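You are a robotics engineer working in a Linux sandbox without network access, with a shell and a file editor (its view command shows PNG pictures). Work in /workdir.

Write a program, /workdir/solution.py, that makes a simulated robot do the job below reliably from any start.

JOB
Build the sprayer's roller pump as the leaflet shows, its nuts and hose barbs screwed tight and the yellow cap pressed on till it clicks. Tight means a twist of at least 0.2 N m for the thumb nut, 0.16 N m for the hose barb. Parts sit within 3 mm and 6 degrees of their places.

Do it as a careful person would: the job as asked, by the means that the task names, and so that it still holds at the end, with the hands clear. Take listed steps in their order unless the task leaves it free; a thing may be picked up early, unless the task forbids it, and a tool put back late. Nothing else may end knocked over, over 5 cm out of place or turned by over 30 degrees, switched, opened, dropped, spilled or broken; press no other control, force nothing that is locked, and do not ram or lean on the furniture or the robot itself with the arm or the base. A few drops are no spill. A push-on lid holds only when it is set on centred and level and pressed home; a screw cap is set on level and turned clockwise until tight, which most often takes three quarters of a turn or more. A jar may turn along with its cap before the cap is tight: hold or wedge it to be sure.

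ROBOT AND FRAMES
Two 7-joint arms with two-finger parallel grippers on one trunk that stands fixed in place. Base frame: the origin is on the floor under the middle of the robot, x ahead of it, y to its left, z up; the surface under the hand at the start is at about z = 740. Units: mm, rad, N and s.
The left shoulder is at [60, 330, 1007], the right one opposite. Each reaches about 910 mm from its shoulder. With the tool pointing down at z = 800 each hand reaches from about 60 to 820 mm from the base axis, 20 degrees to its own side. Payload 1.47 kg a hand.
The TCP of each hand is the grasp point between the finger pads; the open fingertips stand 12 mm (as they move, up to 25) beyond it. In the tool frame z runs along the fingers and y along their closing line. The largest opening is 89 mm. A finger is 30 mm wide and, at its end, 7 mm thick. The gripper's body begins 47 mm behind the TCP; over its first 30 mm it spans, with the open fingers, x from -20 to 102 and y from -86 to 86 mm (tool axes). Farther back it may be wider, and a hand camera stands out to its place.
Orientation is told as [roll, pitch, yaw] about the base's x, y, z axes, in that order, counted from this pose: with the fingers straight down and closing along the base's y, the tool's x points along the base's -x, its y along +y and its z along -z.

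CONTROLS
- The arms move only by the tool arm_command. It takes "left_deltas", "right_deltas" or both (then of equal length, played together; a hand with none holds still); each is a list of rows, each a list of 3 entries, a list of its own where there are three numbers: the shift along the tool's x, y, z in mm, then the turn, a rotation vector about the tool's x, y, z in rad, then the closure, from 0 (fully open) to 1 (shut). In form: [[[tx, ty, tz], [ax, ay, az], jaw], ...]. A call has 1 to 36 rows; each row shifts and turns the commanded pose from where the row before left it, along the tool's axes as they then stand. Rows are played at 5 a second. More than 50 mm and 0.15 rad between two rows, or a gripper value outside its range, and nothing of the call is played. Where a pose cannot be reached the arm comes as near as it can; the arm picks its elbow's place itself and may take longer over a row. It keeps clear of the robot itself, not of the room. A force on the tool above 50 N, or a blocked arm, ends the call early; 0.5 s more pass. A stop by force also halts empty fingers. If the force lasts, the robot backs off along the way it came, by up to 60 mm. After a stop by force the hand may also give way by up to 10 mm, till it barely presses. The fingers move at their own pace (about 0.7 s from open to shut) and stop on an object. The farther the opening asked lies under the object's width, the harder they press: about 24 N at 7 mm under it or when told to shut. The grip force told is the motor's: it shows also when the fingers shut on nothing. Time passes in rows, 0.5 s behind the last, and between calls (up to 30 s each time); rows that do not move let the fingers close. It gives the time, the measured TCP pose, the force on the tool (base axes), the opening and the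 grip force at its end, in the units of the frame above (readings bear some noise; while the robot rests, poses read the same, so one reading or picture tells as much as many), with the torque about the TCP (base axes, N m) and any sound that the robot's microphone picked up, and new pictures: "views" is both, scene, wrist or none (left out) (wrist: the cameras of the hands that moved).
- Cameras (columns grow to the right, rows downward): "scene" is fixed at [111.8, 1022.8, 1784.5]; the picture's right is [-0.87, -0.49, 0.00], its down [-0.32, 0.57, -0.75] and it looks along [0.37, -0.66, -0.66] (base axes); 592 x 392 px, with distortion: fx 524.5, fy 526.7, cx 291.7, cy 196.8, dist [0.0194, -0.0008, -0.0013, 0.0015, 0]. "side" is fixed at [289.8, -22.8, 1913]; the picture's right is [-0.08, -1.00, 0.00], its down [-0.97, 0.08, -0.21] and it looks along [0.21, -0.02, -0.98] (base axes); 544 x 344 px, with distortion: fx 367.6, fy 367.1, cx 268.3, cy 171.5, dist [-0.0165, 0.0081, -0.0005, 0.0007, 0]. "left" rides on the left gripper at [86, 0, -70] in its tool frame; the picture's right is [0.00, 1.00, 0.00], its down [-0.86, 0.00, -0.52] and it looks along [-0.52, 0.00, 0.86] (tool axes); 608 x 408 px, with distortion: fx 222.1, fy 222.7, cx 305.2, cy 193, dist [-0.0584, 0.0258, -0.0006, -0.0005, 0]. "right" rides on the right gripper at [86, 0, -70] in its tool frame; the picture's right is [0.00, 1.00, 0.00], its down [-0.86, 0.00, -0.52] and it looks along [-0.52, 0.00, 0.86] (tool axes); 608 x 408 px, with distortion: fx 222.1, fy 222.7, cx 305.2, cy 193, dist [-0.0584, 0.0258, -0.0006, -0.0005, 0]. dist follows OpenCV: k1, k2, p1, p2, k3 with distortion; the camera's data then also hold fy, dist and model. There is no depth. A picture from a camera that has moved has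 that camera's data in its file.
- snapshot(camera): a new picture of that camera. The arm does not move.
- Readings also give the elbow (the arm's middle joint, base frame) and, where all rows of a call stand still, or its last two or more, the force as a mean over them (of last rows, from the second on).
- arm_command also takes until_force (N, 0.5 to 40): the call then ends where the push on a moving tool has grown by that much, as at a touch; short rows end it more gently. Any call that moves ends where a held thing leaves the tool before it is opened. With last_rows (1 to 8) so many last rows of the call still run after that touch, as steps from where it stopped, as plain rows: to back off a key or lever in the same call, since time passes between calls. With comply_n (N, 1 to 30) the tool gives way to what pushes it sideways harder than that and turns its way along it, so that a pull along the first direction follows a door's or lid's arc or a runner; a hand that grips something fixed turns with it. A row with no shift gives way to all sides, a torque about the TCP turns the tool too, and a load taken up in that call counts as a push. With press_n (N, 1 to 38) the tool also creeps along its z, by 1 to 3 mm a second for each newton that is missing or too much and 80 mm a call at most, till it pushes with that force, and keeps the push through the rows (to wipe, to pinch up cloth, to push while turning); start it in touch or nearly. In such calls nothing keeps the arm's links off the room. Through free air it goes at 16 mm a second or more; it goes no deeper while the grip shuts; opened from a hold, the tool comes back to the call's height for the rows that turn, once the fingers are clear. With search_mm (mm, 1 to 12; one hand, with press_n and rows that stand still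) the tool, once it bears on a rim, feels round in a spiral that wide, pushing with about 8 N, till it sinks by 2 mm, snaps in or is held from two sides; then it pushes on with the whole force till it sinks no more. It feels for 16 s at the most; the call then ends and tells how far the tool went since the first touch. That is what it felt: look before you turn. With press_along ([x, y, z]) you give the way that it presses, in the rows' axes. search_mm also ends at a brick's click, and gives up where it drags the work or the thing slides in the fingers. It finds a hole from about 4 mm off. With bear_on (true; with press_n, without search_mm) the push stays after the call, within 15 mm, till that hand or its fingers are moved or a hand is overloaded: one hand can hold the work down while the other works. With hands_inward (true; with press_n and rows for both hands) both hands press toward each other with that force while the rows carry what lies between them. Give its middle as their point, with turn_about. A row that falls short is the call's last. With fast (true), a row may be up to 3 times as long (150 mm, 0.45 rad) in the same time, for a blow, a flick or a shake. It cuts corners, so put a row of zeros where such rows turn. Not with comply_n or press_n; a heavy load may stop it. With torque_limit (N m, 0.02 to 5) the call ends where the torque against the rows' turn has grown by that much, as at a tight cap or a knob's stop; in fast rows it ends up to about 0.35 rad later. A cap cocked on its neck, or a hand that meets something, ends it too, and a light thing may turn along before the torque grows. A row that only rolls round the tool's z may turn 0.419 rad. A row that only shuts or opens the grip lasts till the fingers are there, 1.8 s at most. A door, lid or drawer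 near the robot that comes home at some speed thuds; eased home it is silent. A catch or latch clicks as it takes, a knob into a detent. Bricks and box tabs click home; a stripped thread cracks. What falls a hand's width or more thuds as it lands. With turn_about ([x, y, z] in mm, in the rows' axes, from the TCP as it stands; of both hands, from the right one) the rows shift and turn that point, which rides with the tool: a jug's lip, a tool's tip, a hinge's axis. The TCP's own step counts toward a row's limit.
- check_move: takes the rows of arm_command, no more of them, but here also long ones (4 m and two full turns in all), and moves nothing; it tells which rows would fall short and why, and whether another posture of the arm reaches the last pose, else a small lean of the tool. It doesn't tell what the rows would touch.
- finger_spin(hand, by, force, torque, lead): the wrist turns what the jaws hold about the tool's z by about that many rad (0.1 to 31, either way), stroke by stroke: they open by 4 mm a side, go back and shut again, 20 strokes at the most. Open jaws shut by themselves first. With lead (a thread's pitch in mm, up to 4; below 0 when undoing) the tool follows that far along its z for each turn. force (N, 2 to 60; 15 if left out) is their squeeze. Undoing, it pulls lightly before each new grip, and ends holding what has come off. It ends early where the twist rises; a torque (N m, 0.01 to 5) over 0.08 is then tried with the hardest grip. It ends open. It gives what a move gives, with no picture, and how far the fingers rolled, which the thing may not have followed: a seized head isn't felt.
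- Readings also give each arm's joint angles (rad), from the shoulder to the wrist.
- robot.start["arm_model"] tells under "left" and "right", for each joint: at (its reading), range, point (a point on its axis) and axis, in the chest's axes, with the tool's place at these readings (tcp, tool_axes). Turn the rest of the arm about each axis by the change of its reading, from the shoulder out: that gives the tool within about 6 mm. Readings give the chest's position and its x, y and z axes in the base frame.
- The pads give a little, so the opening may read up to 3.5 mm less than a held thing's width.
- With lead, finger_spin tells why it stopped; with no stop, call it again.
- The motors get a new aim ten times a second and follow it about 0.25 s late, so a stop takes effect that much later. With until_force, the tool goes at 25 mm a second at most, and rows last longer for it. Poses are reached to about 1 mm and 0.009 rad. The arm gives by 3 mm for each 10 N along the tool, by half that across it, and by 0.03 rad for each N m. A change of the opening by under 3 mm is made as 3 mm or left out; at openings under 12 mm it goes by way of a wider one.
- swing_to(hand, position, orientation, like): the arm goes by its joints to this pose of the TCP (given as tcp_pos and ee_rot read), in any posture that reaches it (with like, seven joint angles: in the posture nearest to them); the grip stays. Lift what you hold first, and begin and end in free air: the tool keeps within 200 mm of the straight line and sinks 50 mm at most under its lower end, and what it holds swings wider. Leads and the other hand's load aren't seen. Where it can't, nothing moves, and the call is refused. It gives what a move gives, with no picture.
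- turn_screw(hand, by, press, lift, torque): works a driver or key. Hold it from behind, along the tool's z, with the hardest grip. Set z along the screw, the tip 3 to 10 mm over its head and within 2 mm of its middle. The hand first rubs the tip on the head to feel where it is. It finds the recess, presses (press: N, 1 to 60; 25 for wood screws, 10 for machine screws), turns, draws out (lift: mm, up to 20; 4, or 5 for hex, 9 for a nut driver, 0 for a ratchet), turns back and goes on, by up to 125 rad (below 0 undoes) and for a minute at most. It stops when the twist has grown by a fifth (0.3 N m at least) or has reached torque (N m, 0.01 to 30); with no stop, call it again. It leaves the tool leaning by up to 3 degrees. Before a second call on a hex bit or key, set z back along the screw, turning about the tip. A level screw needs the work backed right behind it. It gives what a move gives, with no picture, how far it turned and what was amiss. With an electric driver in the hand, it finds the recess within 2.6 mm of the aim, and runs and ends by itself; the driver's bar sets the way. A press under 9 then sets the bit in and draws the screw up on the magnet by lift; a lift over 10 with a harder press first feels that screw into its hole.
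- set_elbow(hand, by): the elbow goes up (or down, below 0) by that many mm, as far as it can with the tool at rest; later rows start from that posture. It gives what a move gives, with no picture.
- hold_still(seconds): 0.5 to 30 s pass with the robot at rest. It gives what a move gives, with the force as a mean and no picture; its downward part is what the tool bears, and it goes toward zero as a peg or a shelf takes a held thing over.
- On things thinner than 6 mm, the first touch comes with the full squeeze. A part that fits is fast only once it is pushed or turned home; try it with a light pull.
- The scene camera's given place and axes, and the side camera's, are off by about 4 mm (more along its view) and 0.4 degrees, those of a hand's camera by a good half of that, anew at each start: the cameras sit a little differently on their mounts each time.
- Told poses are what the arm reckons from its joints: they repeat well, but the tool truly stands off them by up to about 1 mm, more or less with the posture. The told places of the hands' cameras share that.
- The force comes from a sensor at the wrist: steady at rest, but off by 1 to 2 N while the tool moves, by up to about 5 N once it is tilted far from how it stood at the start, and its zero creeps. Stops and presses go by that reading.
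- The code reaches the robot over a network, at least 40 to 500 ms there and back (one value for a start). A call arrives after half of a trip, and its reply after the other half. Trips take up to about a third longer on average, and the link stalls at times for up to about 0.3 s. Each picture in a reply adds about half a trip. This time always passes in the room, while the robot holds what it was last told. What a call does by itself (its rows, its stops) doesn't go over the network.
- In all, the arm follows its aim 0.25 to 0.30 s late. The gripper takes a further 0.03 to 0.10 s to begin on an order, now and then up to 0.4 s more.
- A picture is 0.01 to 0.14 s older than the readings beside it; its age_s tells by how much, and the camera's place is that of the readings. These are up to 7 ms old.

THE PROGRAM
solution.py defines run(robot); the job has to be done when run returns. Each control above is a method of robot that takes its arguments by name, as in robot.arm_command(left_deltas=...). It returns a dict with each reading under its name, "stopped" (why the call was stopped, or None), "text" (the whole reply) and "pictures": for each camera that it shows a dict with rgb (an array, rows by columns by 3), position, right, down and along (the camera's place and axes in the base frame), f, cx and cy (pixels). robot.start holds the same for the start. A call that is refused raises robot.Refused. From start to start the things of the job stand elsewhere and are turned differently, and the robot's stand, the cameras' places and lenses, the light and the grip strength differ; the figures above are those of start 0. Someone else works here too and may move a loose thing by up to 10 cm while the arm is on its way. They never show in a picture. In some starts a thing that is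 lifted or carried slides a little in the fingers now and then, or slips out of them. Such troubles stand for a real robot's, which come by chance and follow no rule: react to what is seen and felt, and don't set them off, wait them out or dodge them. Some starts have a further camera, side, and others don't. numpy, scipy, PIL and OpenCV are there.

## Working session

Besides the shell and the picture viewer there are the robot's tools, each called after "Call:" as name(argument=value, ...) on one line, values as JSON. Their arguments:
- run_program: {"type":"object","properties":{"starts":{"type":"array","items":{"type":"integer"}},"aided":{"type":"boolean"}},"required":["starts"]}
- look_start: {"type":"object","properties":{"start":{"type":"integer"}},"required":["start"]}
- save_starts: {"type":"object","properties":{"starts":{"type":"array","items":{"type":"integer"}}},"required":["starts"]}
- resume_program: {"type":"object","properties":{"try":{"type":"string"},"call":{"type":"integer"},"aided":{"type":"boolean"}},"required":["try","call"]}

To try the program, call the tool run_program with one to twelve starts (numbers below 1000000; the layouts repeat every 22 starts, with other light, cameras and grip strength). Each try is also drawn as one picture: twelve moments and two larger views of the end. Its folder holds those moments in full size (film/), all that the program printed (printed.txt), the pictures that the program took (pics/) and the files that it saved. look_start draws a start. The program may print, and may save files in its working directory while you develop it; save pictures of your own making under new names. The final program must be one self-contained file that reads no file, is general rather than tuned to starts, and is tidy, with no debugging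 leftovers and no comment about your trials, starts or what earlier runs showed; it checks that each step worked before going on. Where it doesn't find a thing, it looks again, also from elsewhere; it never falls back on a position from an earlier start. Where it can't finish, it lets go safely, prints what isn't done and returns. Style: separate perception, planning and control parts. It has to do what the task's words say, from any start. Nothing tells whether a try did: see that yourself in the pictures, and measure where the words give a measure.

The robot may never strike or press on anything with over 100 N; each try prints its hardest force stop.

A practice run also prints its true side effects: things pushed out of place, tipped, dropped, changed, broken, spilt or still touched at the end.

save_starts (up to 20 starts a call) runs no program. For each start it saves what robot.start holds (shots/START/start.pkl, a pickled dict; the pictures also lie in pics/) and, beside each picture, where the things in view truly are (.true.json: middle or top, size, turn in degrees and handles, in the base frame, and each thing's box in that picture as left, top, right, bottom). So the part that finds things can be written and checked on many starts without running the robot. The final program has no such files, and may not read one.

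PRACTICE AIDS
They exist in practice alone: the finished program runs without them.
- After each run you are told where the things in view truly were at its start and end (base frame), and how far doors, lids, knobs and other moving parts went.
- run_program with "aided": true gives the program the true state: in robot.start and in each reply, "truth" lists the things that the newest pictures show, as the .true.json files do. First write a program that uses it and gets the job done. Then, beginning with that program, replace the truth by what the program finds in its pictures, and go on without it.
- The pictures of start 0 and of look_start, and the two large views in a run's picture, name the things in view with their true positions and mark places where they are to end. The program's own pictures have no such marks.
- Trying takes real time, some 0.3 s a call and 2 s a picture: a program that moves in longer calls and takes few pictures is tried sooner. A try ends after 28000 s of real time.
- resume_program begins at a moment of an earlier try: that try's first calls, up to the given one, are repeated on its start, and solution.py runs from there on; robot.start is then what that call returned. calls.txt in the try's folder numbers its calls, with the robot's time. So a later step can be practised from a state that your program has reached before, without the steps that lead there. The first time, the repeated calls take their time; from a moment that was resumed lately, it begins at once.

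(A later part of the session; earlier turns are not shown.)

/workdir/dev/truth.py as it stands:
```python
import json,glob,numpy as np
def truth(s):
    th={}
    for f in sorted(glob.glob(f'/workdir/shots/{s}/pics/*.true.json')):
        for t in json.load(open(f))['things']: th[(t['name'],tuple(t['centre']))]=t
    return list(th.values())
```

```bash
cd /workdir; cat src/40_control* src/45_hands*
```

```text
# ======================================================================================================================
# Control
# ======================================================================================================================

SIDES = {'left': 1, 'right': -1}
WIDEST = 89.0
SQUEEZE = 8.0
CREEP = 3.2
GIVE = 0.6
WRIST_END = 2.75
STILL = (np.zeros(3), np.zeros(3))


class Setback(Exception):
    """A step did not work; the job may go on with another try."""


class Refusal(Setback):
    """The robot did not take a call, and nothing has moved."""


class Rig:
    """The robot, its two arms and its latest readings."""

    def __init__(self, robot):
        self.robot, self.reading, self.sounds = robot, robot.start, []
        chest = frame(robot.start['chest position'], np.transpose(robot.start['chest axes']))
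        self.arms = {hand: Arm(self, hand, Kinematics(robot.start['arm_model'][hand], chest))
                     for hand in SIDES}

    def call(self, control, **arguments):
        try:
            reply = getattr(self.robot, control)(**arguments)
        except self.robot.Refused as refusal:
            raise Refusal(f'{control} was refused: {refusal}') from None
        self.reading = {**self.reading, **reply}
        self.sounds += [reply['heard']] if reply.get('heard') else []
        return reply


class Arm:
    """An arm with its gripper and camera. aim is the commanded pose, from which the next rows count."""

    def __init__(self, rig, hand, kinematics):
        self.rig, self.hand, self.kinematics = rig, hand, kinematics
        self.camera = Camera(rig.reading['pictures'][hand], self.tool)
        self.aim, self.opening = self.tool, WIDEST

    def read(self, name):
        return np.array(self.rig.reading[f'{self.hand}_{name}'])

    @property
    def tool(self):
        return frame(self.read('tcp_pos'), Rotation.from_euler('xyz', self.read('ee_rot')).as_matrix() @ TOOL_DOWN)

    @property
    def width(self):
        return float(self.read('width'))

    @property
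    def tip_height(self):
        return self.tool[2, 3] - fingertip(self.width)

    def view(self, reply):
        return View(reply['pictures'][self.hand], self.camera, self.tool, self.width)

    def look(self):
        return self.view(self.rig.call('snapshot', camera=self.hand))

    def play(self, steps, **options):
        """Plays shifts and turns that are given in base axes. Returns the reply."""
        rows, aim = [], self.aim
        for shift, spin in steps:
            rows.append([(shift @ aim[:3, :3]).tolist(), (spin @ aim[:3, :3]).tolist(), 1 - self.opening / WIDEST])
            aim = shifted(turned(aim, spin), shift)
        reply = self.rig.call('arm_command', **{f'{self.hand}_deltas': rows}, **options)
        if reply['stopped']:
            aim = self.tool
        elif 'press_n' in options:
            aim = shifted(self.tool, -GIVE * options['press_n'] * Z)
        self.aim = aim
        return reply

    def correct_aim(self):
        """In free air the tool stands at its aim, but for a little scatter."""
        shift, spin = offset(self.aim, self.tool)
        share = 1.0 if norm(shift) > 1.4 or norm(spin) > 0.02 else 0.2
        self.aim = shifted(turned(self.aim, share * spin), share * shift)

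    def head_for(self, goal, step, **options):
        """Moves the tool along a straight line. Returns the reply."""
        shift, spin = offset(self.aim, goal)
        count = int(np.clip(np.ceil(max(norm(shift) / step, norm(spin) / 0.12)), 1, 35))
        return self.play([(shift / count, spin / count)] * count + [STILL], **options)

    def check_arrival(self, goal, reply):
        if reply['stopped'] or norm(goal[:3, 3] - self.tool[:3, 3]) > 8:
            raise Setback(f"the {self.hand} arm did not get there: {reply['stopped'] or 'it fell short'}")

    def move(self, goal, step=25.0):
        reply = self.head_for(goal, step)
        self.correct_aim()
        self.check_arrival(goal, reply)

    def rise(self, height, step=15.0):
        """Goes straight up by that much, or as far as the arm reaches."""
        goals = [shifted(self.tool, part * Z) for part in np.linspace(height, min(height, 10), 9)]
        fine = self.kinematics.solve(goals)[1]
        self.move(goals[int(fine.argmax()) if fine.any() else -1], step)

    def swing(self, goal, posture=None, halvings=2):
        """Goes to a pose by the joints.

        It goes by halves if the robot finds no way, and on a wide arc, where the robot might choose a way of its own.
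        """
        posture = self.kinematics.solve(goal)[0][0] if posture is None else posture
        halfway = (self.read('joint angles') + posture) / 2
        middle = self.kinematics.forward(halfway[None])[0][0]
        if not halvings or norm((middle - (self.tool + goal) / 2)[:3, 3]) < 100:
            try:
                return self.swing_directly(goal, posture)
            except Refusal:
                if not halvings:
                    raise
        self.swing(middle, halfway, halvings - 1)
        return self.swing(goal, posture, halvings - 1)

    def swing_directly(self, goal, posture):
        orientation = Rotation.from_matrix(goal[:3, :3] @ TOOL_DOWN).as_euler('xyz')
        reply = self.rig.call('swing_to', hand=self.hand, position=goal[:3, 3].tolist(),
                              orientation=orientation.tolist(), like=posture.tolist())
        if reply['stopped']:
            self.play([STILL] * 2)
        self.aim = self.tool if reply['stopped'] else goal
        self.check_arrival(goal, reply)

    def feel(self, goal, force=4.0, step=4.0):
        """Moves toward the goal until the tool touches something. Returns how far short of the goal it stopped."""
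        way = unit(goal[:3, 3] - self.tool[:3, 3])
        self.head_for(goal, step, until_force=force)
        return float(way @ (goal[:3, 3] - self.tool[:3, 3]))

    def bear_down(self, steps, force, **options):
        """Plays steps while the tool creeps straight down until it pushes with the force."""
        return self.play(steps, press_n=force, press_along=(-Z @ self.aim[:3, :3]).tolist(), **options)

    def press(self, distance, force):
        """Presses down, giving way sideways, for as long as it takes to go that far and bear on."""
        self.bear_down([STILL] * min(36, int(max(distance, 0) / CREEP) + 5), force, comply_n=1.5)

    def feel_round(self, force):
        """Seeks the hole on whose rim the held part bears."""
        self.bear_down([STILL] * 2, force, search_mm=4)

    def wiggle(self, force):
        """Turns a little to and fro while pressing on."""
        self.bear_down([(np.zeros(3), way * 0.015 * Z) for way in [1] * 4 + [-1] * 8 + [1] * 4], force, comply_n=1.5)

    def wring(self, drag, force):
        """Presses down, drags sideways, and twists to and fro there."""
        twists = [(np.zeros(3), way * 0.08 * Z) for way in (1, 1, -1, -1, -1, -1, 1, 1)]
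        self.bear_down([STILL] * 6, force)
        self.bear_down([(drag / 3, np.zeros(3))] * 3 + twists * 4, force)

    def open_to(self, opening):
        self.opening = float(np.clip(opening, 0, WIDEST))
        self.play([STILL])

    def grip(self, width):
        self.open_to(width - SQUEEZE)

    def holds(self, width):
        return -4.5 < self.width - width < 2

    def roll(self, angle, step=0.41, lead=0.0, **options):
        """Turns the tool about its z, clockwise if above 0, and follows a thread. Returns the reply."""
        count = int(np.clip(np.ceil(abs(angle) / step), 1, 36))
        spin = self.aim[:3, 2] * angle / count
        return self.play([(spin * lead / (2 * np.pi), spin)] * count, **options)

    def wrist_room(self, way):
        """How far the wrist lets the tool turn clockwise (way 1) or anticlockwise (way -1)."""
        sense = np.sign(self.kinematics.axes[6] @ self.kinematics.tool[:3, 2])
        return WRIST_END - way * sense * self.read('joint angles')[6]

    @property
    def twist(self):
        """The torque with which the tool turns something clockwise."""
        return float(-self.read('wrist_torque') @ self.tool[:3, 2])


@dataclass
class Hold:
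    """A part in the fingers: its pose in the tool frame, and its width between them."""
    thing: Thing
    in_tool: np.ndarray
    width: float

    def follow(self, tool):
        self.thing.pose = tool @ self.in_tool
        return self.thing

    def tool_for(self, pose):
        return pose @ inverse(self.in_tool)

    def seen(self, view, others, across, along, pitch):
        """The part as a view shows it, given how far it may have slid and tipped; and the share of edges borne out."""
        thing, axes = Thing(self.thing.kind, view.tool @ self.in_tool), block_diag(*[view.tool[:3, :3]] * 2)
        spread = axes @ np.diag([across, 0.3, along, 0.005, pitch, 0.03]) ** 2 @ axes.T
        return thing, fit([thing], spread, [view], others)


class Hands:
    """Moves the arms about the bench, one at work and the other parked, and takes and leaves parts."""

    def __init__(self, rig, world, planner):
        self.rig, self.world, self.planner = rig, world, planner
        self.arm, self.hold = rig.arms['left'], None

    def park(self):
        side = SIDES[self.arm.hand]
        self.travel(tool_pose([330, side * 480, 1020], np.pi + side * (np.pi / 2 + 0.5)))

    def use(self, hand):
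        if self.arm.hand != hand:
            self.park()
            self.arm = self.rig.arms[hand]
        return self.arm

    def travel(self, goal):
        """Takes the tool to a pose, or as near as it reaches, over everything in between."""
        arm = self.arm
        goal = arm.kinematics.within_reach(goal)
        load = apply(self.hold.in_tool, self.hold.thing.kind.shape.corners) if self.hold else None
        first, *poses = self.planner.way(arm.hand, arm.tool, arm.read('joint angles'), goal, arm.width, load)
        if norm(first[:3, 3] - arm.tool[:3, 3]) > 1:
            arm.move(first)
        for pose in poses:
            arm.swing(pose)
        if norm(goal[:3, 3] - arm.tool[:3, 3]) > 2:
            arm.move(goal)
        self.check_grip()

    def check_grip(self):
        if self.hold and not self.arm.holds(self.hold.width):
            raise Setback(f'the {self.hold.thing.kind.name} has left the fingers')

    def check_hold(self, view):
        """Corrects the held part's place in the fingers from a view. It may have slid or, if heavy, tipped a little."""
        hold = self.hold
        self.check_grip()
        thing, edges = hold.seen(view, self.world.things, 3.0, 5.0, 0.1)
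        middle = apply(hold.in_tool, thing.kind.shape.middle)
        shift, sight = apply(inverse(view.tool), thing.middle) - middle, middle - CAMERA_IN_TOOL
        slide = shift[2] - shift[0] * sight[2] / sight[0]
        pitch = offset(hold.in_tool, inverse(view.tool) @ thing.pose)[1][1]
        if thing.kind.shape.reach > 50 and abs(pitch) > 0.025 and edges > 0.5:
            hold.in_tool = inverse(view.tool) @ thing.pose
        elif edges < 0.35 or abs(pitch) > 0.2 or abs(slide) > max(4.0, GRIPS[thing.kind].depth / 2):
            raise Setback(f'the {thing.kind.name} has shifted in the fingers')
        elif slide > 2:
            hold.in_tool = shifted(hold.in_tool, slide * Z)
        hold.in_tool = inverse(view.tool) @ hold.seen(view, self.world.things, 1.0, 0.2, 0.005)[0].pose

    def pick(self, plan):
        """Takes a part up. Returns False, without touching it, if it turns out to rest otherwise than planned for."""
        arm, thing, grasp = self.use(plan.hand), plan.thing, plan.grasp
        from_middle, hover = grasp.tool[:3, 3] - thing.middle, shifted(grasp.tool, 60 * Z)
        self.travel(self.planner.lookout(arm.hand, thing, hover))
        arm.open_to(grasp.opening)
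        facing = thing.axis
        if not self.world.confirm(thing, [arm.look()]):
            self.world.loose.remove(thing)
            raise Setback(f'the {thing.kind.name} is not where it was')
        if abs(facing[2] - thing.axis[2]) > 0.2 or facing @ thing.axis < 0:
            return False
        swivel = turn_onto(facing, thing.axis) if abs(facing[2]) < 0.95 else np.eye(3)
        goal = frame(thing.middle + swivel @ from_middle, swivel @ grasp.tool[:3, :3])
        if norm(offset(arm.tool, hover)[1]) > 0.1 or arm.tool[2, 3] > hover[2, 3] + 10:
            self.travel(shifted(goal, 60 * Z))
        tips = apply(goal, gripper_skin(round(grasp.opening))[0])[:, 2].min()
        arm.move(shifted(goal, (thing.corners[:, 2].max() + 8 - tips) * Z))
        if arm.feel(goal, step=5) > 2:
            self.world.loose.remove(thing)
            raise Setback(f'the fingers touched something by the {thing.kind.name}')
        arm.grip(grasp.width)
        self.world.loose.remove(thing)
        if not grasp.width - 4.5 < arm.width < grasp.span + 2:
            arm.open_to(grasp.opening)
            raise Setback(f'the fingers missed the {thing.kind.name}')
        closing = arm.tool[:3, 1]
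        centred = shifted(thing.pose, closing * (closing @ (arm.tool[:3, 3] - thing.middle)))
        self.hold = Hold(thing, inverse(arm.tool) @ centred, grasp.width if grasp.neat else arm.width + 1)
        arm.rise(30, 10)
        self.check_grip()
        return True

    def set_down(self, release):
        """Sets the held part on the table, with the tool at release or where the part touches before."""
        arm, hold = self.arm, self.hold
        self.travel(shifted(release, 55 * Z))
        short = arm.feel(shifted(release, -3 * Z), 3, 2.5)
        self.check_grip()
        if short > 18:
            raise Setback(f'something is in the way of the {hold.thing.kind.name}')
        self.let_go(6)
        hold.thing.rest_at(release @ hold.in_tool)
        self.world.loose.append(hold.thing)
        arm.rise(50)

    def let_go(self, gap):
        self.arm.open_to(self.hold.width + 2 * gap)
        self.hold = None

    def withdraw(self):
        """After a setback: goes up out of whatever the tool is in, and sets down what it still holds."""
        arm = self.arm
        if self.hold and not arm.holds(self.hold.width):
            self.let_go(3.5)
        if not self.hold and arm.width > arm.opening + 4:
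            arm.open_to(arm.width + 7)
        if arm.tip_height < TABLE + SHAFT_TOP:
            arm.rise(55, 8)
        if self.hold:
            width = self.hold.width
            plan = self.planner.put_away(arm.hand, self.hold.follow(arm.tool), Grasp(arm.tool, width, width))
            if not plan:
                raise Setback(f'there is no room to set the {self.hold.thing.kind.name} down')
            self.planner.shun(plan)
            self.set_down(plan.release)

    def stand_clear(self):
        """Sets down what is still held right where it is, and parks."""
        arm = self.arm
        if self.hold:
            arm.feel(shifted(arm.tool, (TABLE - arm.tip_height) * Z))
            self.let_go(6)
            arm.rise(60)
        self.park()
```

```bash
cd /workdir; cat src/50_job* src/25_world*
```

```text
# ======================================================================================================================
# The job
# ======================================================================================================================

SURVEY = ((-220, 100), (-220, 380), (-50, 380), (110, 350), (110, 90), (-50, 130))
SURVEY_TURNS = (0.0, 0.7, -0.7)
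PUSH = 8.0
MOVES_PER_PART = 16


def find_pump(rig):
    """Finds the pump body in the first pictures, or else from other places high over the bench."""
    views = [arm.view(rig.robot.start) for arm in rig.arms.values()]
    lookouts = itertools.product((0.0, 0.8, -0.8), rig.arms.values())
    while not (found := [thing for score, thing in detect([PUMP], views, []) if score > DOUBTFUL]):
        facing, arm = next(lookouts, (None, None))
        if not arm:
            raise Setback('the pump body is not to be found')
        arm.swing(tool_pose([450, SIDES[arm.hand] * 250, 1080], facing, 0.5))
        views.append(arm.look())
    return found[0]


class Builder:
    """Builds the pump seat by seat, and looks and plans anew after each move."""

    def __init__(self, rig, pump):
        self.rig, self.world = rig, World(pump)
        self.planner = Planner(self.world, {hand: arm.kinematics for hand, arm in rig.arms.items()})
        self.hands = Hands(rig, self.world, self.planner)
        self.open_seats = list(SEATS)
        self.surveys, self.map_stale, self.rollers_settled = 0, True, False

    def look_from(self, poses):
        views = []
        for pose in poses:
            self.hands.travel(pose)
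            if self.hands.arm.opening < WIDEST:
                self.hands.arm.open_to(WIDEST)
            views.append(self.hands.arm.look())
        return views

    def look_at_pump(self):
        """Close views of the pump from four sides."""
        base = self.world.pump.pose[:3, 3]
        bearing = azimuth(base - self.hands.arm.kinematics.shoulder)
        return self.look_from(tool_pose(base + 160 * Z, bearing + (quarter + 2.5) * np.pi / 2) for quarter in range(4))

    def look_round(self, arm):
        """Views of the arm's half of the bench, from other sides each time, and of the pump.

        The first views of the pump also tell how the camera sits on its mount.
        """
        pump, side = self.world.pump, SIDES[arm.hand]
        facing = side * SURVEY_TURNS[self.surveys % len(SURVEY_TURNS)]
        wide = self.look_from(tool_pose(pump.pose[:3, 3] + [x, side * y, 220], facing, 0.4) for x, y in SURVEY)
        close = self.look_at_pump()
        if not self.surveys:
            self.world.calibrate(close)
            for view in wide:
                view.remount()
        return wide + close

    def survey(self):
        """Maps the bench anew, and seeks further if a part for the next seats is lacking."""
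        order = sorted(self.rig.arms, key=lambda hand: hand != self.hands.arm.hand, reverse=not self.surveys)
        views = [view for hand in order for view in self.look_round(self.hands.use(hand))]
        self.world.map_bench(views)
        self.surveys, self.map_stale = self.surveys + 1, False
        if self.world.lacking(self.open_seats[0].kind):
            self.seek(self.open_seats[0].kind, views)

    def seek(self, kind, views):
        """Looks for a lacking part: on top of the pump, then in its seats, then closely at what might be one."""
        world = self.world
        seats = [seat for seat in self.open_seats if seat.kind is kind]
        places = [seat.pose(world, height) for seat in seats for height in (seat.release, seat.entry)]
        while world.lacking(kind) and world.add_perched(kind, places, views):
            pass
        for seat in [] if world.perched(kind) else seats:
            if world.lacking(kind) and seat.rim and self.shows_in_seat(seat, views) > 0.75:
                self.adopt(seat)
        for thing in [thing for thing in world.doubtful if thing.kind is kind][:3]:
            if world.lacking(kind):
                views.append(self.look_closely(thing))
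                world.add_found([kind], views, world.loose)

    def adopt(self, seat):
        """Presses a part home that has fallen into its seat."""
        above = seat.pose(self.world, SHAFT_TOP + 50)[:3, 3]
        arm = self.hands.use(self.planner.nearest_hand(above))
        self.hands.travel(tool_pose(above, azimuth(above - arm.kinematics.shoulder)))
        arm.open_to(seat.press_opening)
        self.press_home(seat, seat.pose(self.world))

    def look_closely(self, thing):
        arm = self.hands.use(self.planner.nearest_hand(thing.middle))
        self.hands.travel(self.planner.lookout(arm.hand, thing))
        return arm.look()

    def shows_in_seat(self, seat, views):
        """From 0 if the views show the seat empty to 1 if they show the part sunk into it."""
        thing = Thing(seat.kind, seat.pose(self.world))
        close = best_views(apply(thing.pose, (seat.kind.height + 2) * Z), views, [self.world.rotor], 3) or views
        return self.world.end_face_share(thing, close)

    def mark_seated(self, seat, pose):
        self.world.seated.append(Thing(seat.kind, pose))
        self.open_seats.remove(seat)

    def advance(self):
        """Makes one move toward filling the next seats."""
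        world, kind = self.world, self.open_seats[0].kind
        things = world.perched(kind) or [thing for thing in world.loose if thing.kind is kind]
        if kind is PLATE and not self.rollers_settled:
            self.settle_rollers()
            return
        if not things or self.map_stale:
            self.survey()
            return
        plan = self.planner.plan(things, [seat for seat in self.open_seats if seat.kind is kind], self.hands.arm.hand)
        if not plan:
            raise Setback(f'there is no way to fetch the {kind.name}')
        spin = azimuth(plan.goal[:3, 0]) - azimuth(world.pump.pose[:3, 0])
        try:
            if not self.hands.pick(plan):
                return
            if plan.seat:
                self.insert(plan.seat, spin)
            else:
                self.hands.set_down(plan.release)
        except Setback:
            self.planner.shun(plan)
            raise

    def insert(self, seat, spin):
        """Brings the held part into its seat, turned by spin against the pump, and makes it fast."""
        hands, world = self.hands, self.world
        arm, hold = hands.arm, hands.hold

        def tool_at(height):
            return hold.tool_for(turned(seat.pose(world, height), Z * spin))

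        def short():
            return arm.tool[2, 3] - tool_at(seat.release)[2, 3]

        hands.travel(tool_at(seat.entry + 45))
        for height in (8, 3):
            view = arm.look()
            hands.check_hold(view)
            if world.locate_pump([view], [hold.follow(arm.tool)]) < 0.25:
                raise Setback('the pump does not show where it should')
            arm.move(tool_at(seat.entry + height))
        arm.press(short(), PUSH)
        for coax in (arm.feel_round, arm.wiggle):
            if short() > 2.5:
                coax(PUSH)
                arm.press(short(), PUSH)
        hands.check_grip()
        if short() > 2.5:
            raise Setback(f'the {seat.kind.name} does not go in')
        if seat.kind in THREADS:
            self.screw_in(seat, tool_at(seat.height)[2, 3])
        hands.let_go(3.5)
        self.press_home(seat, turned(seat.pose(world), Z * spin))

    def screw_in(self, seat, bottom):
        """Turns the held part stroke by stroke until it is tight; the tool is at the bottom height by then."""
        arm, thread = self.hands.arm, THREADS[seat.kind]
        place = np.append(seat.pose(self.world)[:2, 3], arm.tool[2, 3])
        strokes = int((place[2] - bottom + 3) * 2 * np.pi / thread.lead / WRIST_END / 1.8) + 4
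        for stroke in range(strokes):
            room_before = arm.wrist_room(1)
            step = 0.41 if place[2] - bottom > 2 + thread.lead else 0.16
            stopped = arm.roll(room_before, step, thread.lead * (stroke > 0), torque_limit=0.1)['stopped']
            place[2] = max(bottom, place[2] - (room_before - arm.wrist_room(1)) * thread.lead / (2 * np.pi))
            zero = self.grip_anew(place, 1)
            if stopped and self.tighten(thread, zero):
                if place[2] - bottom < 3.5:
                    return
                break
        for _ in range(stroke + 2):
            self.grip_anew(place, -1)
            arm.roll(-arm.wrist_room(-1), lead=thread.lead)
            place[2] = arm.tool[2, 3]
        raise Setback(f'the {seat.kind.name} does not screw in as it should')

    def grip_anew(self, place, way):
        """Lets go, winds the wrist back for a stroke one way, and grips again. Returns the twist read when open."""
        arm, width = self.hands.arm, self.hands.hold.width
        arm.open_to(width + 7)
        arm.move(upright(arm.aim, place))
        arm.roll(-way * arm.wrist_room(-way))
        zero = arm.twist
        arm.grip(width)
        self.hands.check_grip()
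        return zero

    def tighten(self, thread, zero):
        """Turns on in small steps until the twist is well over what is asked. Returns whether it got tight."""
        arm, most = self.hands.arm, 0.0
        for _ in range(14):
            arm.roll(0.06)
            most = max(most, arm.twist - zero)
            if most > thread.tight + 0.05:
                break
        return most > thread.tight + 0.01

    def press_home(self, seat, pose):
        """Checks a part that was let go in its seat: by sight if it sinks in, and by pressing on its top."""
        arm, world = self.hands.arm, self.world
        arm.rise(world.pump.pose[2, 3] + seat.top + 30 - arm.tip_height)
        view = arm.look()
        if seat.rim and self.shows_in_seat(seat, [view]) < 0.35:
            raise Setback(f'the {seat.kind.name} does not show in its seat')
        arm.open_to(seat.press_opening)
        level = world.pump.pose[2, 3] + seat.top
        arm.move(upright(arm.aim, np.append(pose[:2, 3], level + fingertip(arm.width) + 10)))
        arm.press(12, PUSH)
        clicked = seat.kind is not CAP or (arm.tip_height > level - 3 and self.press_till_click())
        if arm.tip_height > level + 3:
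            arm.wiggle(2 * PUSH)
            arm.press(0, PUSH)
        excess = arm.tip_height - level
        arm.rise(30)
        if excess < -3:
            raise Setback(f'the {seat.kind.name} is not in its seat')
        if excess > 3 or not clicked:
            raise Setback(f'the {seat.kind.name} is not home')
        self.mark_seated(seat, pose)
        if seat.kind in (ROTOR, PLATE):
            world.locate_pump([view])

    def press_till_click(self):
        """Presses ever harder on what the fingers bear on, and eases off. Returns whether it clicked."""
        arm = self.hands.arm

        def clicked():
            return any(word in sound for sound in self.rig.sounds for word in ('snap', 'click'))

        for force in (18, 28, 38):
            if not clicked():
                arm.press(0, force)
        for _ in range(3):
            if not clicked():
                arm.head_for(shifted(arm.aim, -2.5 * Z), 2.5)
        arm.press(0, 2)
        return clicked()

    def settle_rollers(self):
        """Checks the rollers before the plate covers them, and walks those back that bounced outward in their slots."""
        world, hands = self.world, self.hands
        for _ in range(4):
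            views = self.look_at_pump()
            world.locate_rollers(views)
            for seat in [seat for seat in SEATS if seat.kind is ROLLER and self.shows_in_seat(seat, views) < 0.35]:
                place = seat.pose(world)[:3, 3]
                world.seated.remove(min(world.seated, key=lambda thing: norm(thing.pose[:3, 3] - place)))
                self.open_seats.insert(0, seat)
                raise Setback('a slot is empty')
            inward = {thing: (world.rotor.middle - thing.middle) * [1, 1, 0] for thing in world.seated}
            strays = [thing for thing in inward if norm(inward[thing]) > SLOT_RADIUS + 2.4]
            if not strays:
                break
            for roller in strays:
                hand, tool = self.planner.roller_push(roller)
                arm = hands.use(hand)
                hands.travel(shifted(tool, 65 * Z))
                arm.open_to(0)
                arm.move(shifted(tool, 4 * Z))
                arm.wring(3 * unit(inward[roller]), 10)
                arm.rise(65)
        self.rollers_settled = True

    def build(self):
        """Works on until every seat is filled, or until many moves in a row have filled none."""
        moves, left = 0, len(self.open_seats)
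        while self.open_seats and moves < MOVES_PER_PART:
            self.rig.sounds.clear()
            try:
                self.advance()
            except (Setback, *FAILED_FITS) as setback:
                print(f'Setback: {setback}.')
                self.recover()
            moves, left = (moves + 1 if left == len(self.open_seats) else 0), len(self.open_seats)

    def recover(self):
        self.map_stale = True
        for _ in range(4):
            try:
                self.hands.withdraw()
                return
            except Setback as setback:
                print(f'Setback: {setback}.')
        raise Setback('the hand cannot be got clear')


def run(robot):
    rig, open_seats = Rig(robot), SEATS
    try:
        builder = Builder(rig, find_pump(rig))
        open_seats = builder.open_seats
        try:
            builder.build()
        finally:
            builder.hands.stand_clear()
    except Setback as setback:
        print(f'Stopped: {setback}.')
    if open_seats:
        print('Not done:', ', '.join(f'{seat.kind.name} {seat.index + 1}' for seat in open_seats))
    else:
        print('The pump is built.')


class World:
    """What is known of the bench: the pump, the parts in it, the loose parts, and the things to keep clear of."""

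    def __init__(self, pump):
        self.pump, self.bench = pump, None
        self.fixtures, self.clutter, self.seated, self.loose, self.doubtful = [], [], [], [], []

    @property
    def things(self):
        return [self.pump, *self.seated, *self.fixtures, *self.loose]

    @property
    def rotor(self):
        return next(thing for thing in self.seated if thing.kind is ROTOR)

    def besides(self, *things):
        return [other for other in self.things if other not in things]

    def lacking(self, kind):
        return kind.count - sum(thing.kind is kind for thing in self.things)

    def trust(self, point):
        """How much a find at a point counts: nothing off the table or in the leaflet, less amid unknown things."""
        in_leaflet = any(other.distance(point) < 3 for other in self.fixtures if other.kind is TENT)
        if in_leaflet or not self.bench.holds(point):
            return 0.0
        return 0.8 if any(patch.distance(point) < 20 for patch in self.clutter) else 1.0

    def add_found(self, kinds, views, into):
        """Looks for things of some kinds in the views and adds as many as are lacking."""
        for _, group in itertools.groupby(kinds, key=lambda kind: kind.colour):
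            group = [kind for kind in group if self.lacking(kind)]
            if group:
                for score, thing in detect(group, views, self.things, self.trust, sum(map(self.lacking, group))):
                    (into if score > LIKELY and self.lacking(thing.kind) else self.doubtful).append(thing)

    def add_perched(self, kind, places, views):
        """Looks for a part that has come to rest on top of the pump or sticks at one of the places. Returns success."""
        close = best_views(apply(self.pump.pose, (SHAFT_TOP + 5) * Z), views, [], 8)
        thing, score = find_perched(kind, places, self.pump, close, self.things)
        self.loose += [thing] * int(score > PERCHED)
        return score > PERCHED

    def perched(self, kind):
        return [thing for thing in self.loose if thing.kind is kind and thing.middle[2] > TABLE + FACE - 15]

    def map_bench(self, views):
        """Finds everything on the bench that is not yet in the pump."""
        self.bench = Bench(views)
        self.fixtures, self.clutter, self.loose, self.doubtful = self.bench.leaflet(), [], [], []
        self.add_found((ROLLER_RACK, ROTOR_BLOCK), views, self.fixtures)
        self.add_found(LARGE_PARTS, views, self.loose)
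        self.clutter = self.bench.clutter(self.things)
        self.add_found(SMALL_PARTS, views, self.loose)
        self.fixtures += self.bench.clutter(self.things)

    def confirm(self, thing, views):
        """Fits a loose part to close views, tipped over if that suits them better. Returns whether it is there."""
        others = self.besides(thing)
        edges = examine(thing, views, others, 3.0)[0]
        for rival in list(thing.other_rests()) if thing.kind.bores else []:
            if (more := examine(rival, views, others)[0]) > edges + 0.1:
                thing.pose, edges = rival.pose, more
        bare = colour_share('table', apply(thing.pose, thing.kind.spots[0][1])[None], views).mean()
        return edges > 0.4 and bare < 0.2

    def end_face_share(self, thing, views):
        """How much of a sunken part's end face shows in its colour; what is hidden counts half."""
        colour, radius = END_FACES[thing.kind]
        points = apply(thing.pose, ring(radius, thing.kind.height, 24))
        return colour_share(colour, points[None], views, self.besides(thing)).mean()

    def locate_rollers(self, views):
        """Finds where each seated roller stands in its slot."""
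        offsets = {thing: [] for thing in self.seated if thing.kind is ROLLER}
        for view in views:
            self.locate_pump([view])
            for roller, seen in offsets.items():
                top = bright_disc(apply(roller.pose, ROLLER.height * Z), 8.2, view, [self.pump, self.rotor])
                seen += [] if top is None else [top - self.rotor.middle]
        for roller, seen in offsets.items():
            if seen:
                roller.pose[:2, 3] = (self.rotor.middle + np.median(seen, axis=0))[:2]

    def calibrate(self, views):
        """Finds how a camera sits on its mount, from its views of the bare pump body from all sides."""
        for _ in range(5):
            self.pump.pose[2, 3] = TABLE
            fit([self.pump], resting_spread(self.pump, height=0.05), views, spans=(12, 9, 7, 5, 3.5, 2.5, 1.5, 1.5),
                camera=views[0].camera)

    def locate_pump(self, views, others=()):
        """Fits the pump and the parts in it to the views, as one piece but for the rotor's turn and a little play."""
        things = [self.pump] + [thing for thing in self.seated if thing.kind in (ROTOR, PLATE)]
        spread = np.kron(np.ones((len(things),) * 2), np.diag([2.0, 2.0, 1.5, 0, 0, 0]) ** 2)
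        play = {PUMP: (0.01, 0.002), ROTOR: (0.15, 0.1), PLATE: (0.3, 0.01)}
        spread += block_diag(*[np.diag([shift, shift, 0.05, 0.001, 0.001, spin]) ** 2
                               for shift, spin in (play[thing.kind] for thing in things)])
        before = self.pump.pose
        borne_out = fit(things, spread, views, [*self.besides(*things), *others], spans=(3, 2.5, 1.5, 1.5))
        for thing in self.seated:
            if thing not in things:
                thing.pose = self.pump.pose @ inverse(before) @ thing.pose
        return borne_out
```

```bash
cd /workdir; cat dev/hook.py dev/run1.py dev/off.py dev/ed.py dev/sum.sh; ls runs/043_start308 | head -30
```

```text
import pickle, time, traceback, os, builtins
_LOG = open('log.txt', 'w', buffering=1)
def print(*a, **k):
    builtins.print(*a, file=_LOG)
    if k.get('loud') or str(a[0]).startswith(('Setback', 'Stopped', 'Not done', 'The pump')): builtins.print(DEV['n'], *a)
np.set_printoptions(precision=2, suppress=True, linewidth=200)
PARTS = LARGE_PARTS + SMALL_PARTS
KINDS = {k.name: k for k in PARTS + (PUMP, ROLLER_RACK, ROTOR_BLOCK, TENT)}
NAMES = {'slotted rotor': ROTOR, 'pump roller': ROLLER, 'end plate': PLATE, 'shaft seal': SEAL, 'pump bearing': BEARING, 'thumb nut': NUT, 'hose barb': BARB, 'shaft cap': CAP}
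DEV = dict(n=0, truth=[], cpu=time.process_time(), b=None)
def fmt(t):
    return (f"{t.kind.name[:9]}({t.pose[0,3]:.1f},{t.pose[1,3]:.1f},{t.pose[2,3]:.1f}" + (f" tilt {np.degrees(tilt_of(t.pose)):.0f}" if tilt_of(t.pose) > .1
            else f" y{np.degrees(wrap(azimuth(t.pose[:3,0]),t.kind.period)):.1f}" if t.kind.period else '') + ")")
def true_of(thing):
    c = [t for t in DEV['truth'] if NAMES.get(t['name']) is thing.kind]
    return min(c, key=lambda t: norm(thing.middle - t['centre']), default=None)
def note(tag, thing, *more):
    t = true_of(thing)
    print('   #', tag, fmt(thing), *[f'{m:.2f}' if isinstance(m, float) else m for m in more],
          *(['err', thing.middle - t['centre'], 'tilt', t['tilt'], 'yaw', t['yaw']] if t else []))
def pack(ts): return [(t.kind.name, t.pose, t.kind.shape.solids[0].plan if t.kind.name == 'clutter' else None) for t in ts]
def state(b):
    w = b.world; h = b.hands.hold
    return dict(n=DEV['n'], start={k: v for k, v in b.rig.reading.items() if k not in ('pictures', 'truth')}, pump=w.pump.pose, top=w.bench.top.plan if w.bench else None,
        fixtures=pack(w.fixtures), loose=pack(w.loose), seated=pack(w.seated), seats=[SEATS.index(s) for s in b.open_seats], hand=b.hands.arm.hand,
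        surveys=b.surveys, stale=b.map_stale, settled=b.rollers_settled, hold=h and (h.thing.kind.name, h.in_tool, h.width), shunned=b.planner.shunned,
        arms={h: (a.aim, a.opening, a.camera.mount, a.camera.gain) for h, a in b.rig.arms.items()})
_call = Rig.call
def call(self, control, **a):
    DEV['n'] += 1; cpu = time.process_time() - DEV['cpu']
    try: r = _call(self, control, **a)
    except Setback as e: print(DEV['n'], 'REFUSED', e, a); raise
    if 'truth' in r and r.get('pictures'):
        for t in r['truth']:
            old = DEV.setdefault('all', [])
            if DEV['n'] > 60 and not any(o['name'] == t['name'] and norm(np.subtract(o['centre'], t['centre'])) < 5 for o in old) and not (DEV['b'] and DEV['b'].hands.hold and NAMES[t['name']] is DEV['b'].hands.hold.thing.kind and norm(DEV['b'].hands.arm.tool[:3, 3] - t['centre']) < 70):
                if not (DEV['b'] and any(norm(k.middle - t['centre']) < 8 for k in DEV['b'].world.things)): print('   # TRUE NEW', DEV['n'], t['name'], t['centre'], t['tilt'])
            old.append(t) if not any(o['name'] == t['name'] and norm(np.subtract(o['centre'], t['centre'])) < 5 for o in old) else None
        DEV['truth'] = r['truth']
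    h = a.get('hand') or a.get('camera') or ('left' if 'left_deltas' in a else 'right'); arm = self.arms[h]
    if control == 'snapshot':
        p = dict(r['pictures'][h]); p.update(tag=DEV['n'], cam=h, truth=r.get('truth'), read={k: v for k, v in self.reading.items() if k not in ('pictures', 'text', 'truth', 'arm_model')})
        p['st'] = DEV['b'] and state(DEV['b']); p['png'] = cv2.imencode('.png', p.pop('rgb'))[1]
        pickle.dump(p, open(f"shot{DEV['n']}.pkl", 'wb'))
    else:
        opts = {k: v for k, v in a.items() if k not in ('hand', 'position', 'orientation', 'like', 'press_along') and 'deltas' not in k}
        extra = {k: (v.replace('the force on the tool changed by as much as was asked', 'touch').split('; the commanded')[0] if isinstance(v, str) else v) for k, v in r.items() if not k.startswith(('left_', 'right_', 'chest', 'left joints', 'right joints', 'stopped in')) and k not in ('text', 't', 'pictures', 'truth') and v}
        print(DEV['n'], h[0], control[:5], len(a.get(h + '_deltas', [])) or '', opts or '', f"t{r['t']:.0f}", arm.read('tcp_pos'), 'F', arm.read('contact_force'), 'w', arm.width, 'g', arm.read('grasp_force'), 'tw %.2f' % arm.twist, extra or '', f'cpu{cpu:.1f}' if cpu > 1 else '')
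    DEV['cpu'] = time.process_time()
    return r
Rig.call = call
def wrap_(cls, name, after):
    f = getattr(cls, name)
    def g(self, *a, **k):
        r = f(self, *a, **k); after(self, r, *a, **k); return r
    setattr(cls, name, g)
_advance = Builder.advance
def advance(b):
    DEV['b'] = b; pickle.dump(state(b), open(f"state{DEV['n']}.pkl", 'wb')); print('== state', DEV['n'], 'next', b.open_seats[0].kind.name, len(b.open_seats))
    if b.open_seats[0].kind.name == UNTIL or DEV.setdefault('moves', 0) >= MOVES: raise KeyboardInterrupt
    DEV['moves'] += 1
    _advance(b)
Builder.advance = advance
wrap_(World, 'map_bench', lambda w, r, v: print('   # map', [fmt(t) for t in w.things], 'lack', {k.name: w.lacking(k) for k in PARTS if w.lacking(k)}))
_fp = find_perched
def find_perched(*a):
    r = _fp(*a); note('perched', r[0], float(r[1])); return r
wrap_(World, 'locate_pump', lambda w, r, *a: note('pump', w.pump, r, *[fmt(t) for t in w.seated if t.kind in (ROTOR, PLATE)]))
wrap_(Planner, 'plan', lambda P, r, *a: r and print('   # plan', r.hand, fmt(r.thing), 'lean %.0f face %.0f open %.0f/%.0f cost %.1f' % (np.degrees(np.arcsin(r.grasp.tool[2, 0])), np.degrees(azimuth(r.grasp.tool[:3, 0])), r.grasp.opening, r.grasp.width, r.cost), '->', r.seat.index if r.seat else r.release[:3, 3]))
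def confirm(w, thing, views, _f=World.confirm):
    t = Thing(thing.kind, thing.pose); sc = fit([t], resting_spread(t, 3.0), views, w.besides(thing)); note(f"A {DEV['n']}", t, float(sc), 'moved', t.middle - thing.middle)
    return _f(w, thing, views)
World.confirm = confirm
wrap_(World, 'end_face_share', lambda w, r, thing, views: note('top', thing, float(r)))
def check_hold(H, view, _f=Hands.check_hold):
    th = Thing(H.hold.thing.kind, view.tool @ H.hold.in_tool); R = view.tool[:3, :3]; t = true_of(th); out = []
    for pr in ((1, .2, .005), (3, 5, .1)):
        s, e = H.hold.seen(view, H.world.things, *pr); out += ['|', (s.middle - th.middle) @ R, np.degrees(turn_of(s.pose[:3, :3] @ th.pose[:3, :3].T) @ R).round(1), '%.2f' % e]
    print('   # held', DEV['n'], th.kind.name[:5], *out, *(['true', (t['centre'] - th.middle) @ R, 'tilt', t['tilt']] if t else []))
    return _f(H, view)
Hands.check_hold = check_hold
def _touch(arm, r, distance, force):
    b = DEV['b']
    if not b.hands.hold and force == PUSH: print('   # touch', b.open_seats[0].kind.name, '%.1f' % (arm.tip_height - b.world.pump.pose[2, 3] - b.open_seats[0].top))
wrap_(Arm, 'press', _touch)
def restore(robot, fn):
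    s = pickle.load(open(fn, 'rb')); DEV['n'] = s['n']
    for k, v in s['start'].items(): robot.start.setdefault(k, v)
    robot.start['pictures'] = {h: dict(position=Z, right=X, down=Y, along=Z) for h in ('left', 'right')}
    b = Builder(Rig(robot), Thing(PUMP, s['pump'])); w = b.world
    un = lambda ts: [Thing(KINDS[n] if pl is None else Kind('clutter', 1, Shape([Prism(pl, 0, 200)]), 'pale'), p) for n, p, pl in ts]
    w.bench = Bench.__new__(Bench); w.bench.top = Prism(s['top'], -1e4, 1e4)
    w.fixtures, w.loose, w.seated = un(s['fixtures']), un(s['loose']), un(s['seated'])
    b.open_seats = [SEATS[i] for i in s['seats']]; b.hands.arm = b.rig.arms[s['hand']]; b.surveys = s.get('surveys', 1); b.map_stale = s.get('stale', True); b.planner.shunned = s.get('shunned', []); b.rollers_settled = s.get('settled', False)
    for h, a in b.rig.arms.items(): a.aim, a.opening, a.camera.mount, a.camera.gain = s['arms'][h]
    return b
def _rollers(w, r, v):
    ro = [t for t in DEV['truth'] if t['name'] == 'slotted rotor']; f = lambda d: (int(round(np.degrees(azimuth(d)) / 45)) % 8, round(float(norm(d[:2])), 1))
    print('   # radii', [a for _, a in sorted(f(t.middle - w.rotor.middle) for t in w.seated if t.kind is ROLLER)], fmt(w.rotor),
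          *([ro[0]['yaw'], [a for _, a in sorted(f(np.array(t['centre']) - ro[0]['centre']) for t in DEV['truth'] if t['name'] == 'pump roller')]] if ro else []))
wrap_(World, 'locate_rollers', _rollers)
_run = run
def run(robot):
    try:
        if not RESUME: return _run(robot)
        b = restore(robot, RESUME); b.build(); b.hands.stand_clear(); print('The pump: seats left', len(b.open_seats))
    except KeyboardInterrupt: pass
    except Exception: print(traceback.format_exc(), loud=True)
import sys,pickle,glob,time
sys.path.insert(0,'/workdir/dev')
for f in sorted(glob.glob('/workdir/src/*.py')): exec(compile(open(f).read(),f,'exec'))
from truth import truth
from PIL import Image
np.set_printoptions(precision=2,suppress=True,linewidth=160)
def tool_of(r,h): return frame(r[h+'_tcp_pos'],Rotation.from_euler('xyz',r[h+'_ee_rot']).as_matrix()@TOOL_DOWN)
def load(run):
    cams={}; V=[]
    for p in pickle.load(open(f'/workdir/runs/{run}/shots.pkl','rb')):
        if p['cam'] not in cams: cams[p['cam']]=Camera(p,tool_of(p['read'],p['cam']))
        v=View(p,cams[p['cam']],tool_of(p['read'],p['cam']),p['read'][p['cam']+'_width']); v.rgb=np.clip(v.image,0,255).astype(np.uint8); v.tag=p.get('tag'); v.hand=p['cam']; V.append(v)
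    return V,cams
def draw(v,things,sc=2,label=True):
    im=cv2.resize(v.rgb,None,fx=sc,fy=sc,interpolation=cv2.INTER_CUBIC)
    for t in things:
        P,_=outline(t,v,things)
        if len(P):
            uv=v.project(P)
            for u in uv: cv2.circle(im,tuple(int(a) for a in (u+.5)*sc-.5),1 if sc>2 else 0,(0,255,255) if t.kind.colour!='pale' else (255,0,255),-1)
            if label: cv2.putText(im,t.kind.name[:6],tuple(int(a) for a in uv.min(0)*sc),0,0.35,(255,255,255))
    return im
def sheet(ims,cols,out='/tmp/a.png'):
    ims=list(ims)
    while len(ims)%cols: ims.append(ims[0]*0)
    Image.fromarray(np.vstack([np.hstack(ims[i:i+cols]) for i in range(0,len(ims),cols)])).save(out)
PAL={'table':(0,90,0),'pale':(255,255,255),'yellow':(255,255,0),'dark':(60,60,200),'wood':(255,150,80),'brown':(120,60,0),'red':(255,0,0)}
def classes(v):
    im=np.zeros_like(v.rgb); im[v.clear]=(255,0,255)
    for k,c in PAL.items(): im[v.mask(k)]=c
    return im
STARTS=(0,3,5,6,8,10,14,15,19,21)
NAMES={'slotted rotor':ROTOR,'pump roller':ROLLER,'end plate':PLATE,'shaft seal':SEAL,'pump bearing':BEARING,'thumb nut':NUT,'hose barb':BARB,'shaft cap':CAP}
def true_things(s):
    out=[]
    for t in truth(s):
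        k=NAMES[t['name']]; c=np.array(t['centre']); 
        th=Thing(k,frame(c-Z*k.height/2,turn(Z*np.radians(t['yaw'])+(Z*np.pi/4 if k is PLATE else 0)*0))); th.tilt=t['tilt']; th.c=c; out.append(th)
    return out
def fmt(t,sc=None): return f"{t.kind.name[:6]}{'' if sc is None else '[%.2f]'%sc}({t.pose[0,3]:.1f},{t.pose[1,3]:.1f},{t.pose[2,3]:.1f}"+(f" tilt {np.degrees(tilt_of(t.pose)):.0f}" if tilt_of(t.pose)>.1 else f" y{np.degrees(wrap(azimuth(t.pose[:3,0]),t.kind.period)):.1f}" if t.kind.period else '')+")"
def crop(v,things,c,h=60,k=4):
    im=Image.fromarray(draw(v,things,k,False)); u=v.project(np.asarray(c,float))*k
    return np.array(im.crop((int(u[0])-h*k,int(u[1])-h*k,int(u[0])+h*k,int(u[1])+h*k)))
def shot(run,n,state=None):
    import os
    p=pickle.load(open(f'/workdir/runs/{run}/shot{n}.pkl','rb'))
    if 'png' in p: p['rgb']=cv2.imdecode(p['png'],1)
    ns=sorted(int(f.split('state')[-1][:-4]) for f in glob.glob(f'/workdir/runs/{run}/state*.pkl'))
    st=p.get('st') or pickle.load(open(f'/workdir/runs/{run}/state{state or max([k for k in ns if k<n] or ns[:1])}.pkl','rb'))
    h=p['cam']; c=Camera(p,np.eye(4)); _,_,c.mount,c.gain=st['arms'][h]
    v=View(p,c,tool_of(p['read'],h),p['read'][h+'_width']); v.rgb=np.clip(v.image,0,255).astype(np.uint8); v.p=p; v.st=st; v.hand=h
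    return v
PARTS=LARGE_PARTS+SMALL_PARTS
KINDS={k.name:k for k in PARTS+(PUMP,ROLLER_RACK,ROTOR_BLOCK,TENT)}
def world_of(s):
    w=World(Thing(PUMP,s['pump']))
    un=lambda ts:[Thing(KINDS[n] if pl is None else Kind('clutter',1,Shape([Prism(pl,0,200)]),'pale'),p) for n,p,pl in ts]
    w.bench=Bench.__new__(Bench); w.bench.top=s['top'] is not None and Prism(s['top'],-1e4,1e4); w.bench.patches=[]
    w.fixtures,w.loose,w.seated=un(s['fixtures']),un(s['loose']),un(s['seated']); return w
def sub(f,a,b,n=1):
    s=open(f).read(); assert s.count(a)>=1,(f,a); assert n!=1 or s.count(a)==1,(f,a,s.count(a)); open(f,'w').write(s.replace(a,b))
def between(f,a,b,new):
    s=open(f).read(); assert s.count(a)==1,(f,a,s.count(a)); i=s.index(a); j=s.index(b,i+len(a)) if b else len(s); open(f,'w').write(s[:i]+new+s[j:])
R='/workdir/'
G,S,K,V,W,P,C,H,J=[R+'src/'+n+'.py' for n in '10_geom 12_parts 14_kinds 20_view 25_world 30_plan 40_control 45_hands 50_job'.split()]; D=R+'dev/hook.py'
#!/bin/bash
# usage: sum.sh NNN
cd /workdir
for r in runs/$1_start*; do echo "== $r"; grep -n -E "Setback|Stopped|Not done|The pump|Traceback|Error|TRUE NEW|radii|stopped in.*force on the tool (is|was)|REFUSED" $r/log.txt | sed 's/  */ /g' | cut -c1-${2:-170}; done
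calls.txt
film
film.png
log.txt
pics
printed.txt
shot104.pkl
shot106.pkl
shot111.pkl
shot118.pkl
shot12.pkl
shot126.pkl
shot128.pkl
shot133.pkl
shot14.pkl
shot142.pkl
shot150.pkl
shot152.pkl
shot157.pkl
shot16.pkl
shot167.pkl
shot175.pkl
shot177.pkl
shot18.pkl
shot182.pkl
shot191.pkl
shot199.pkl
shot20.pkl
shot201.pkl
shot206.pkl
```

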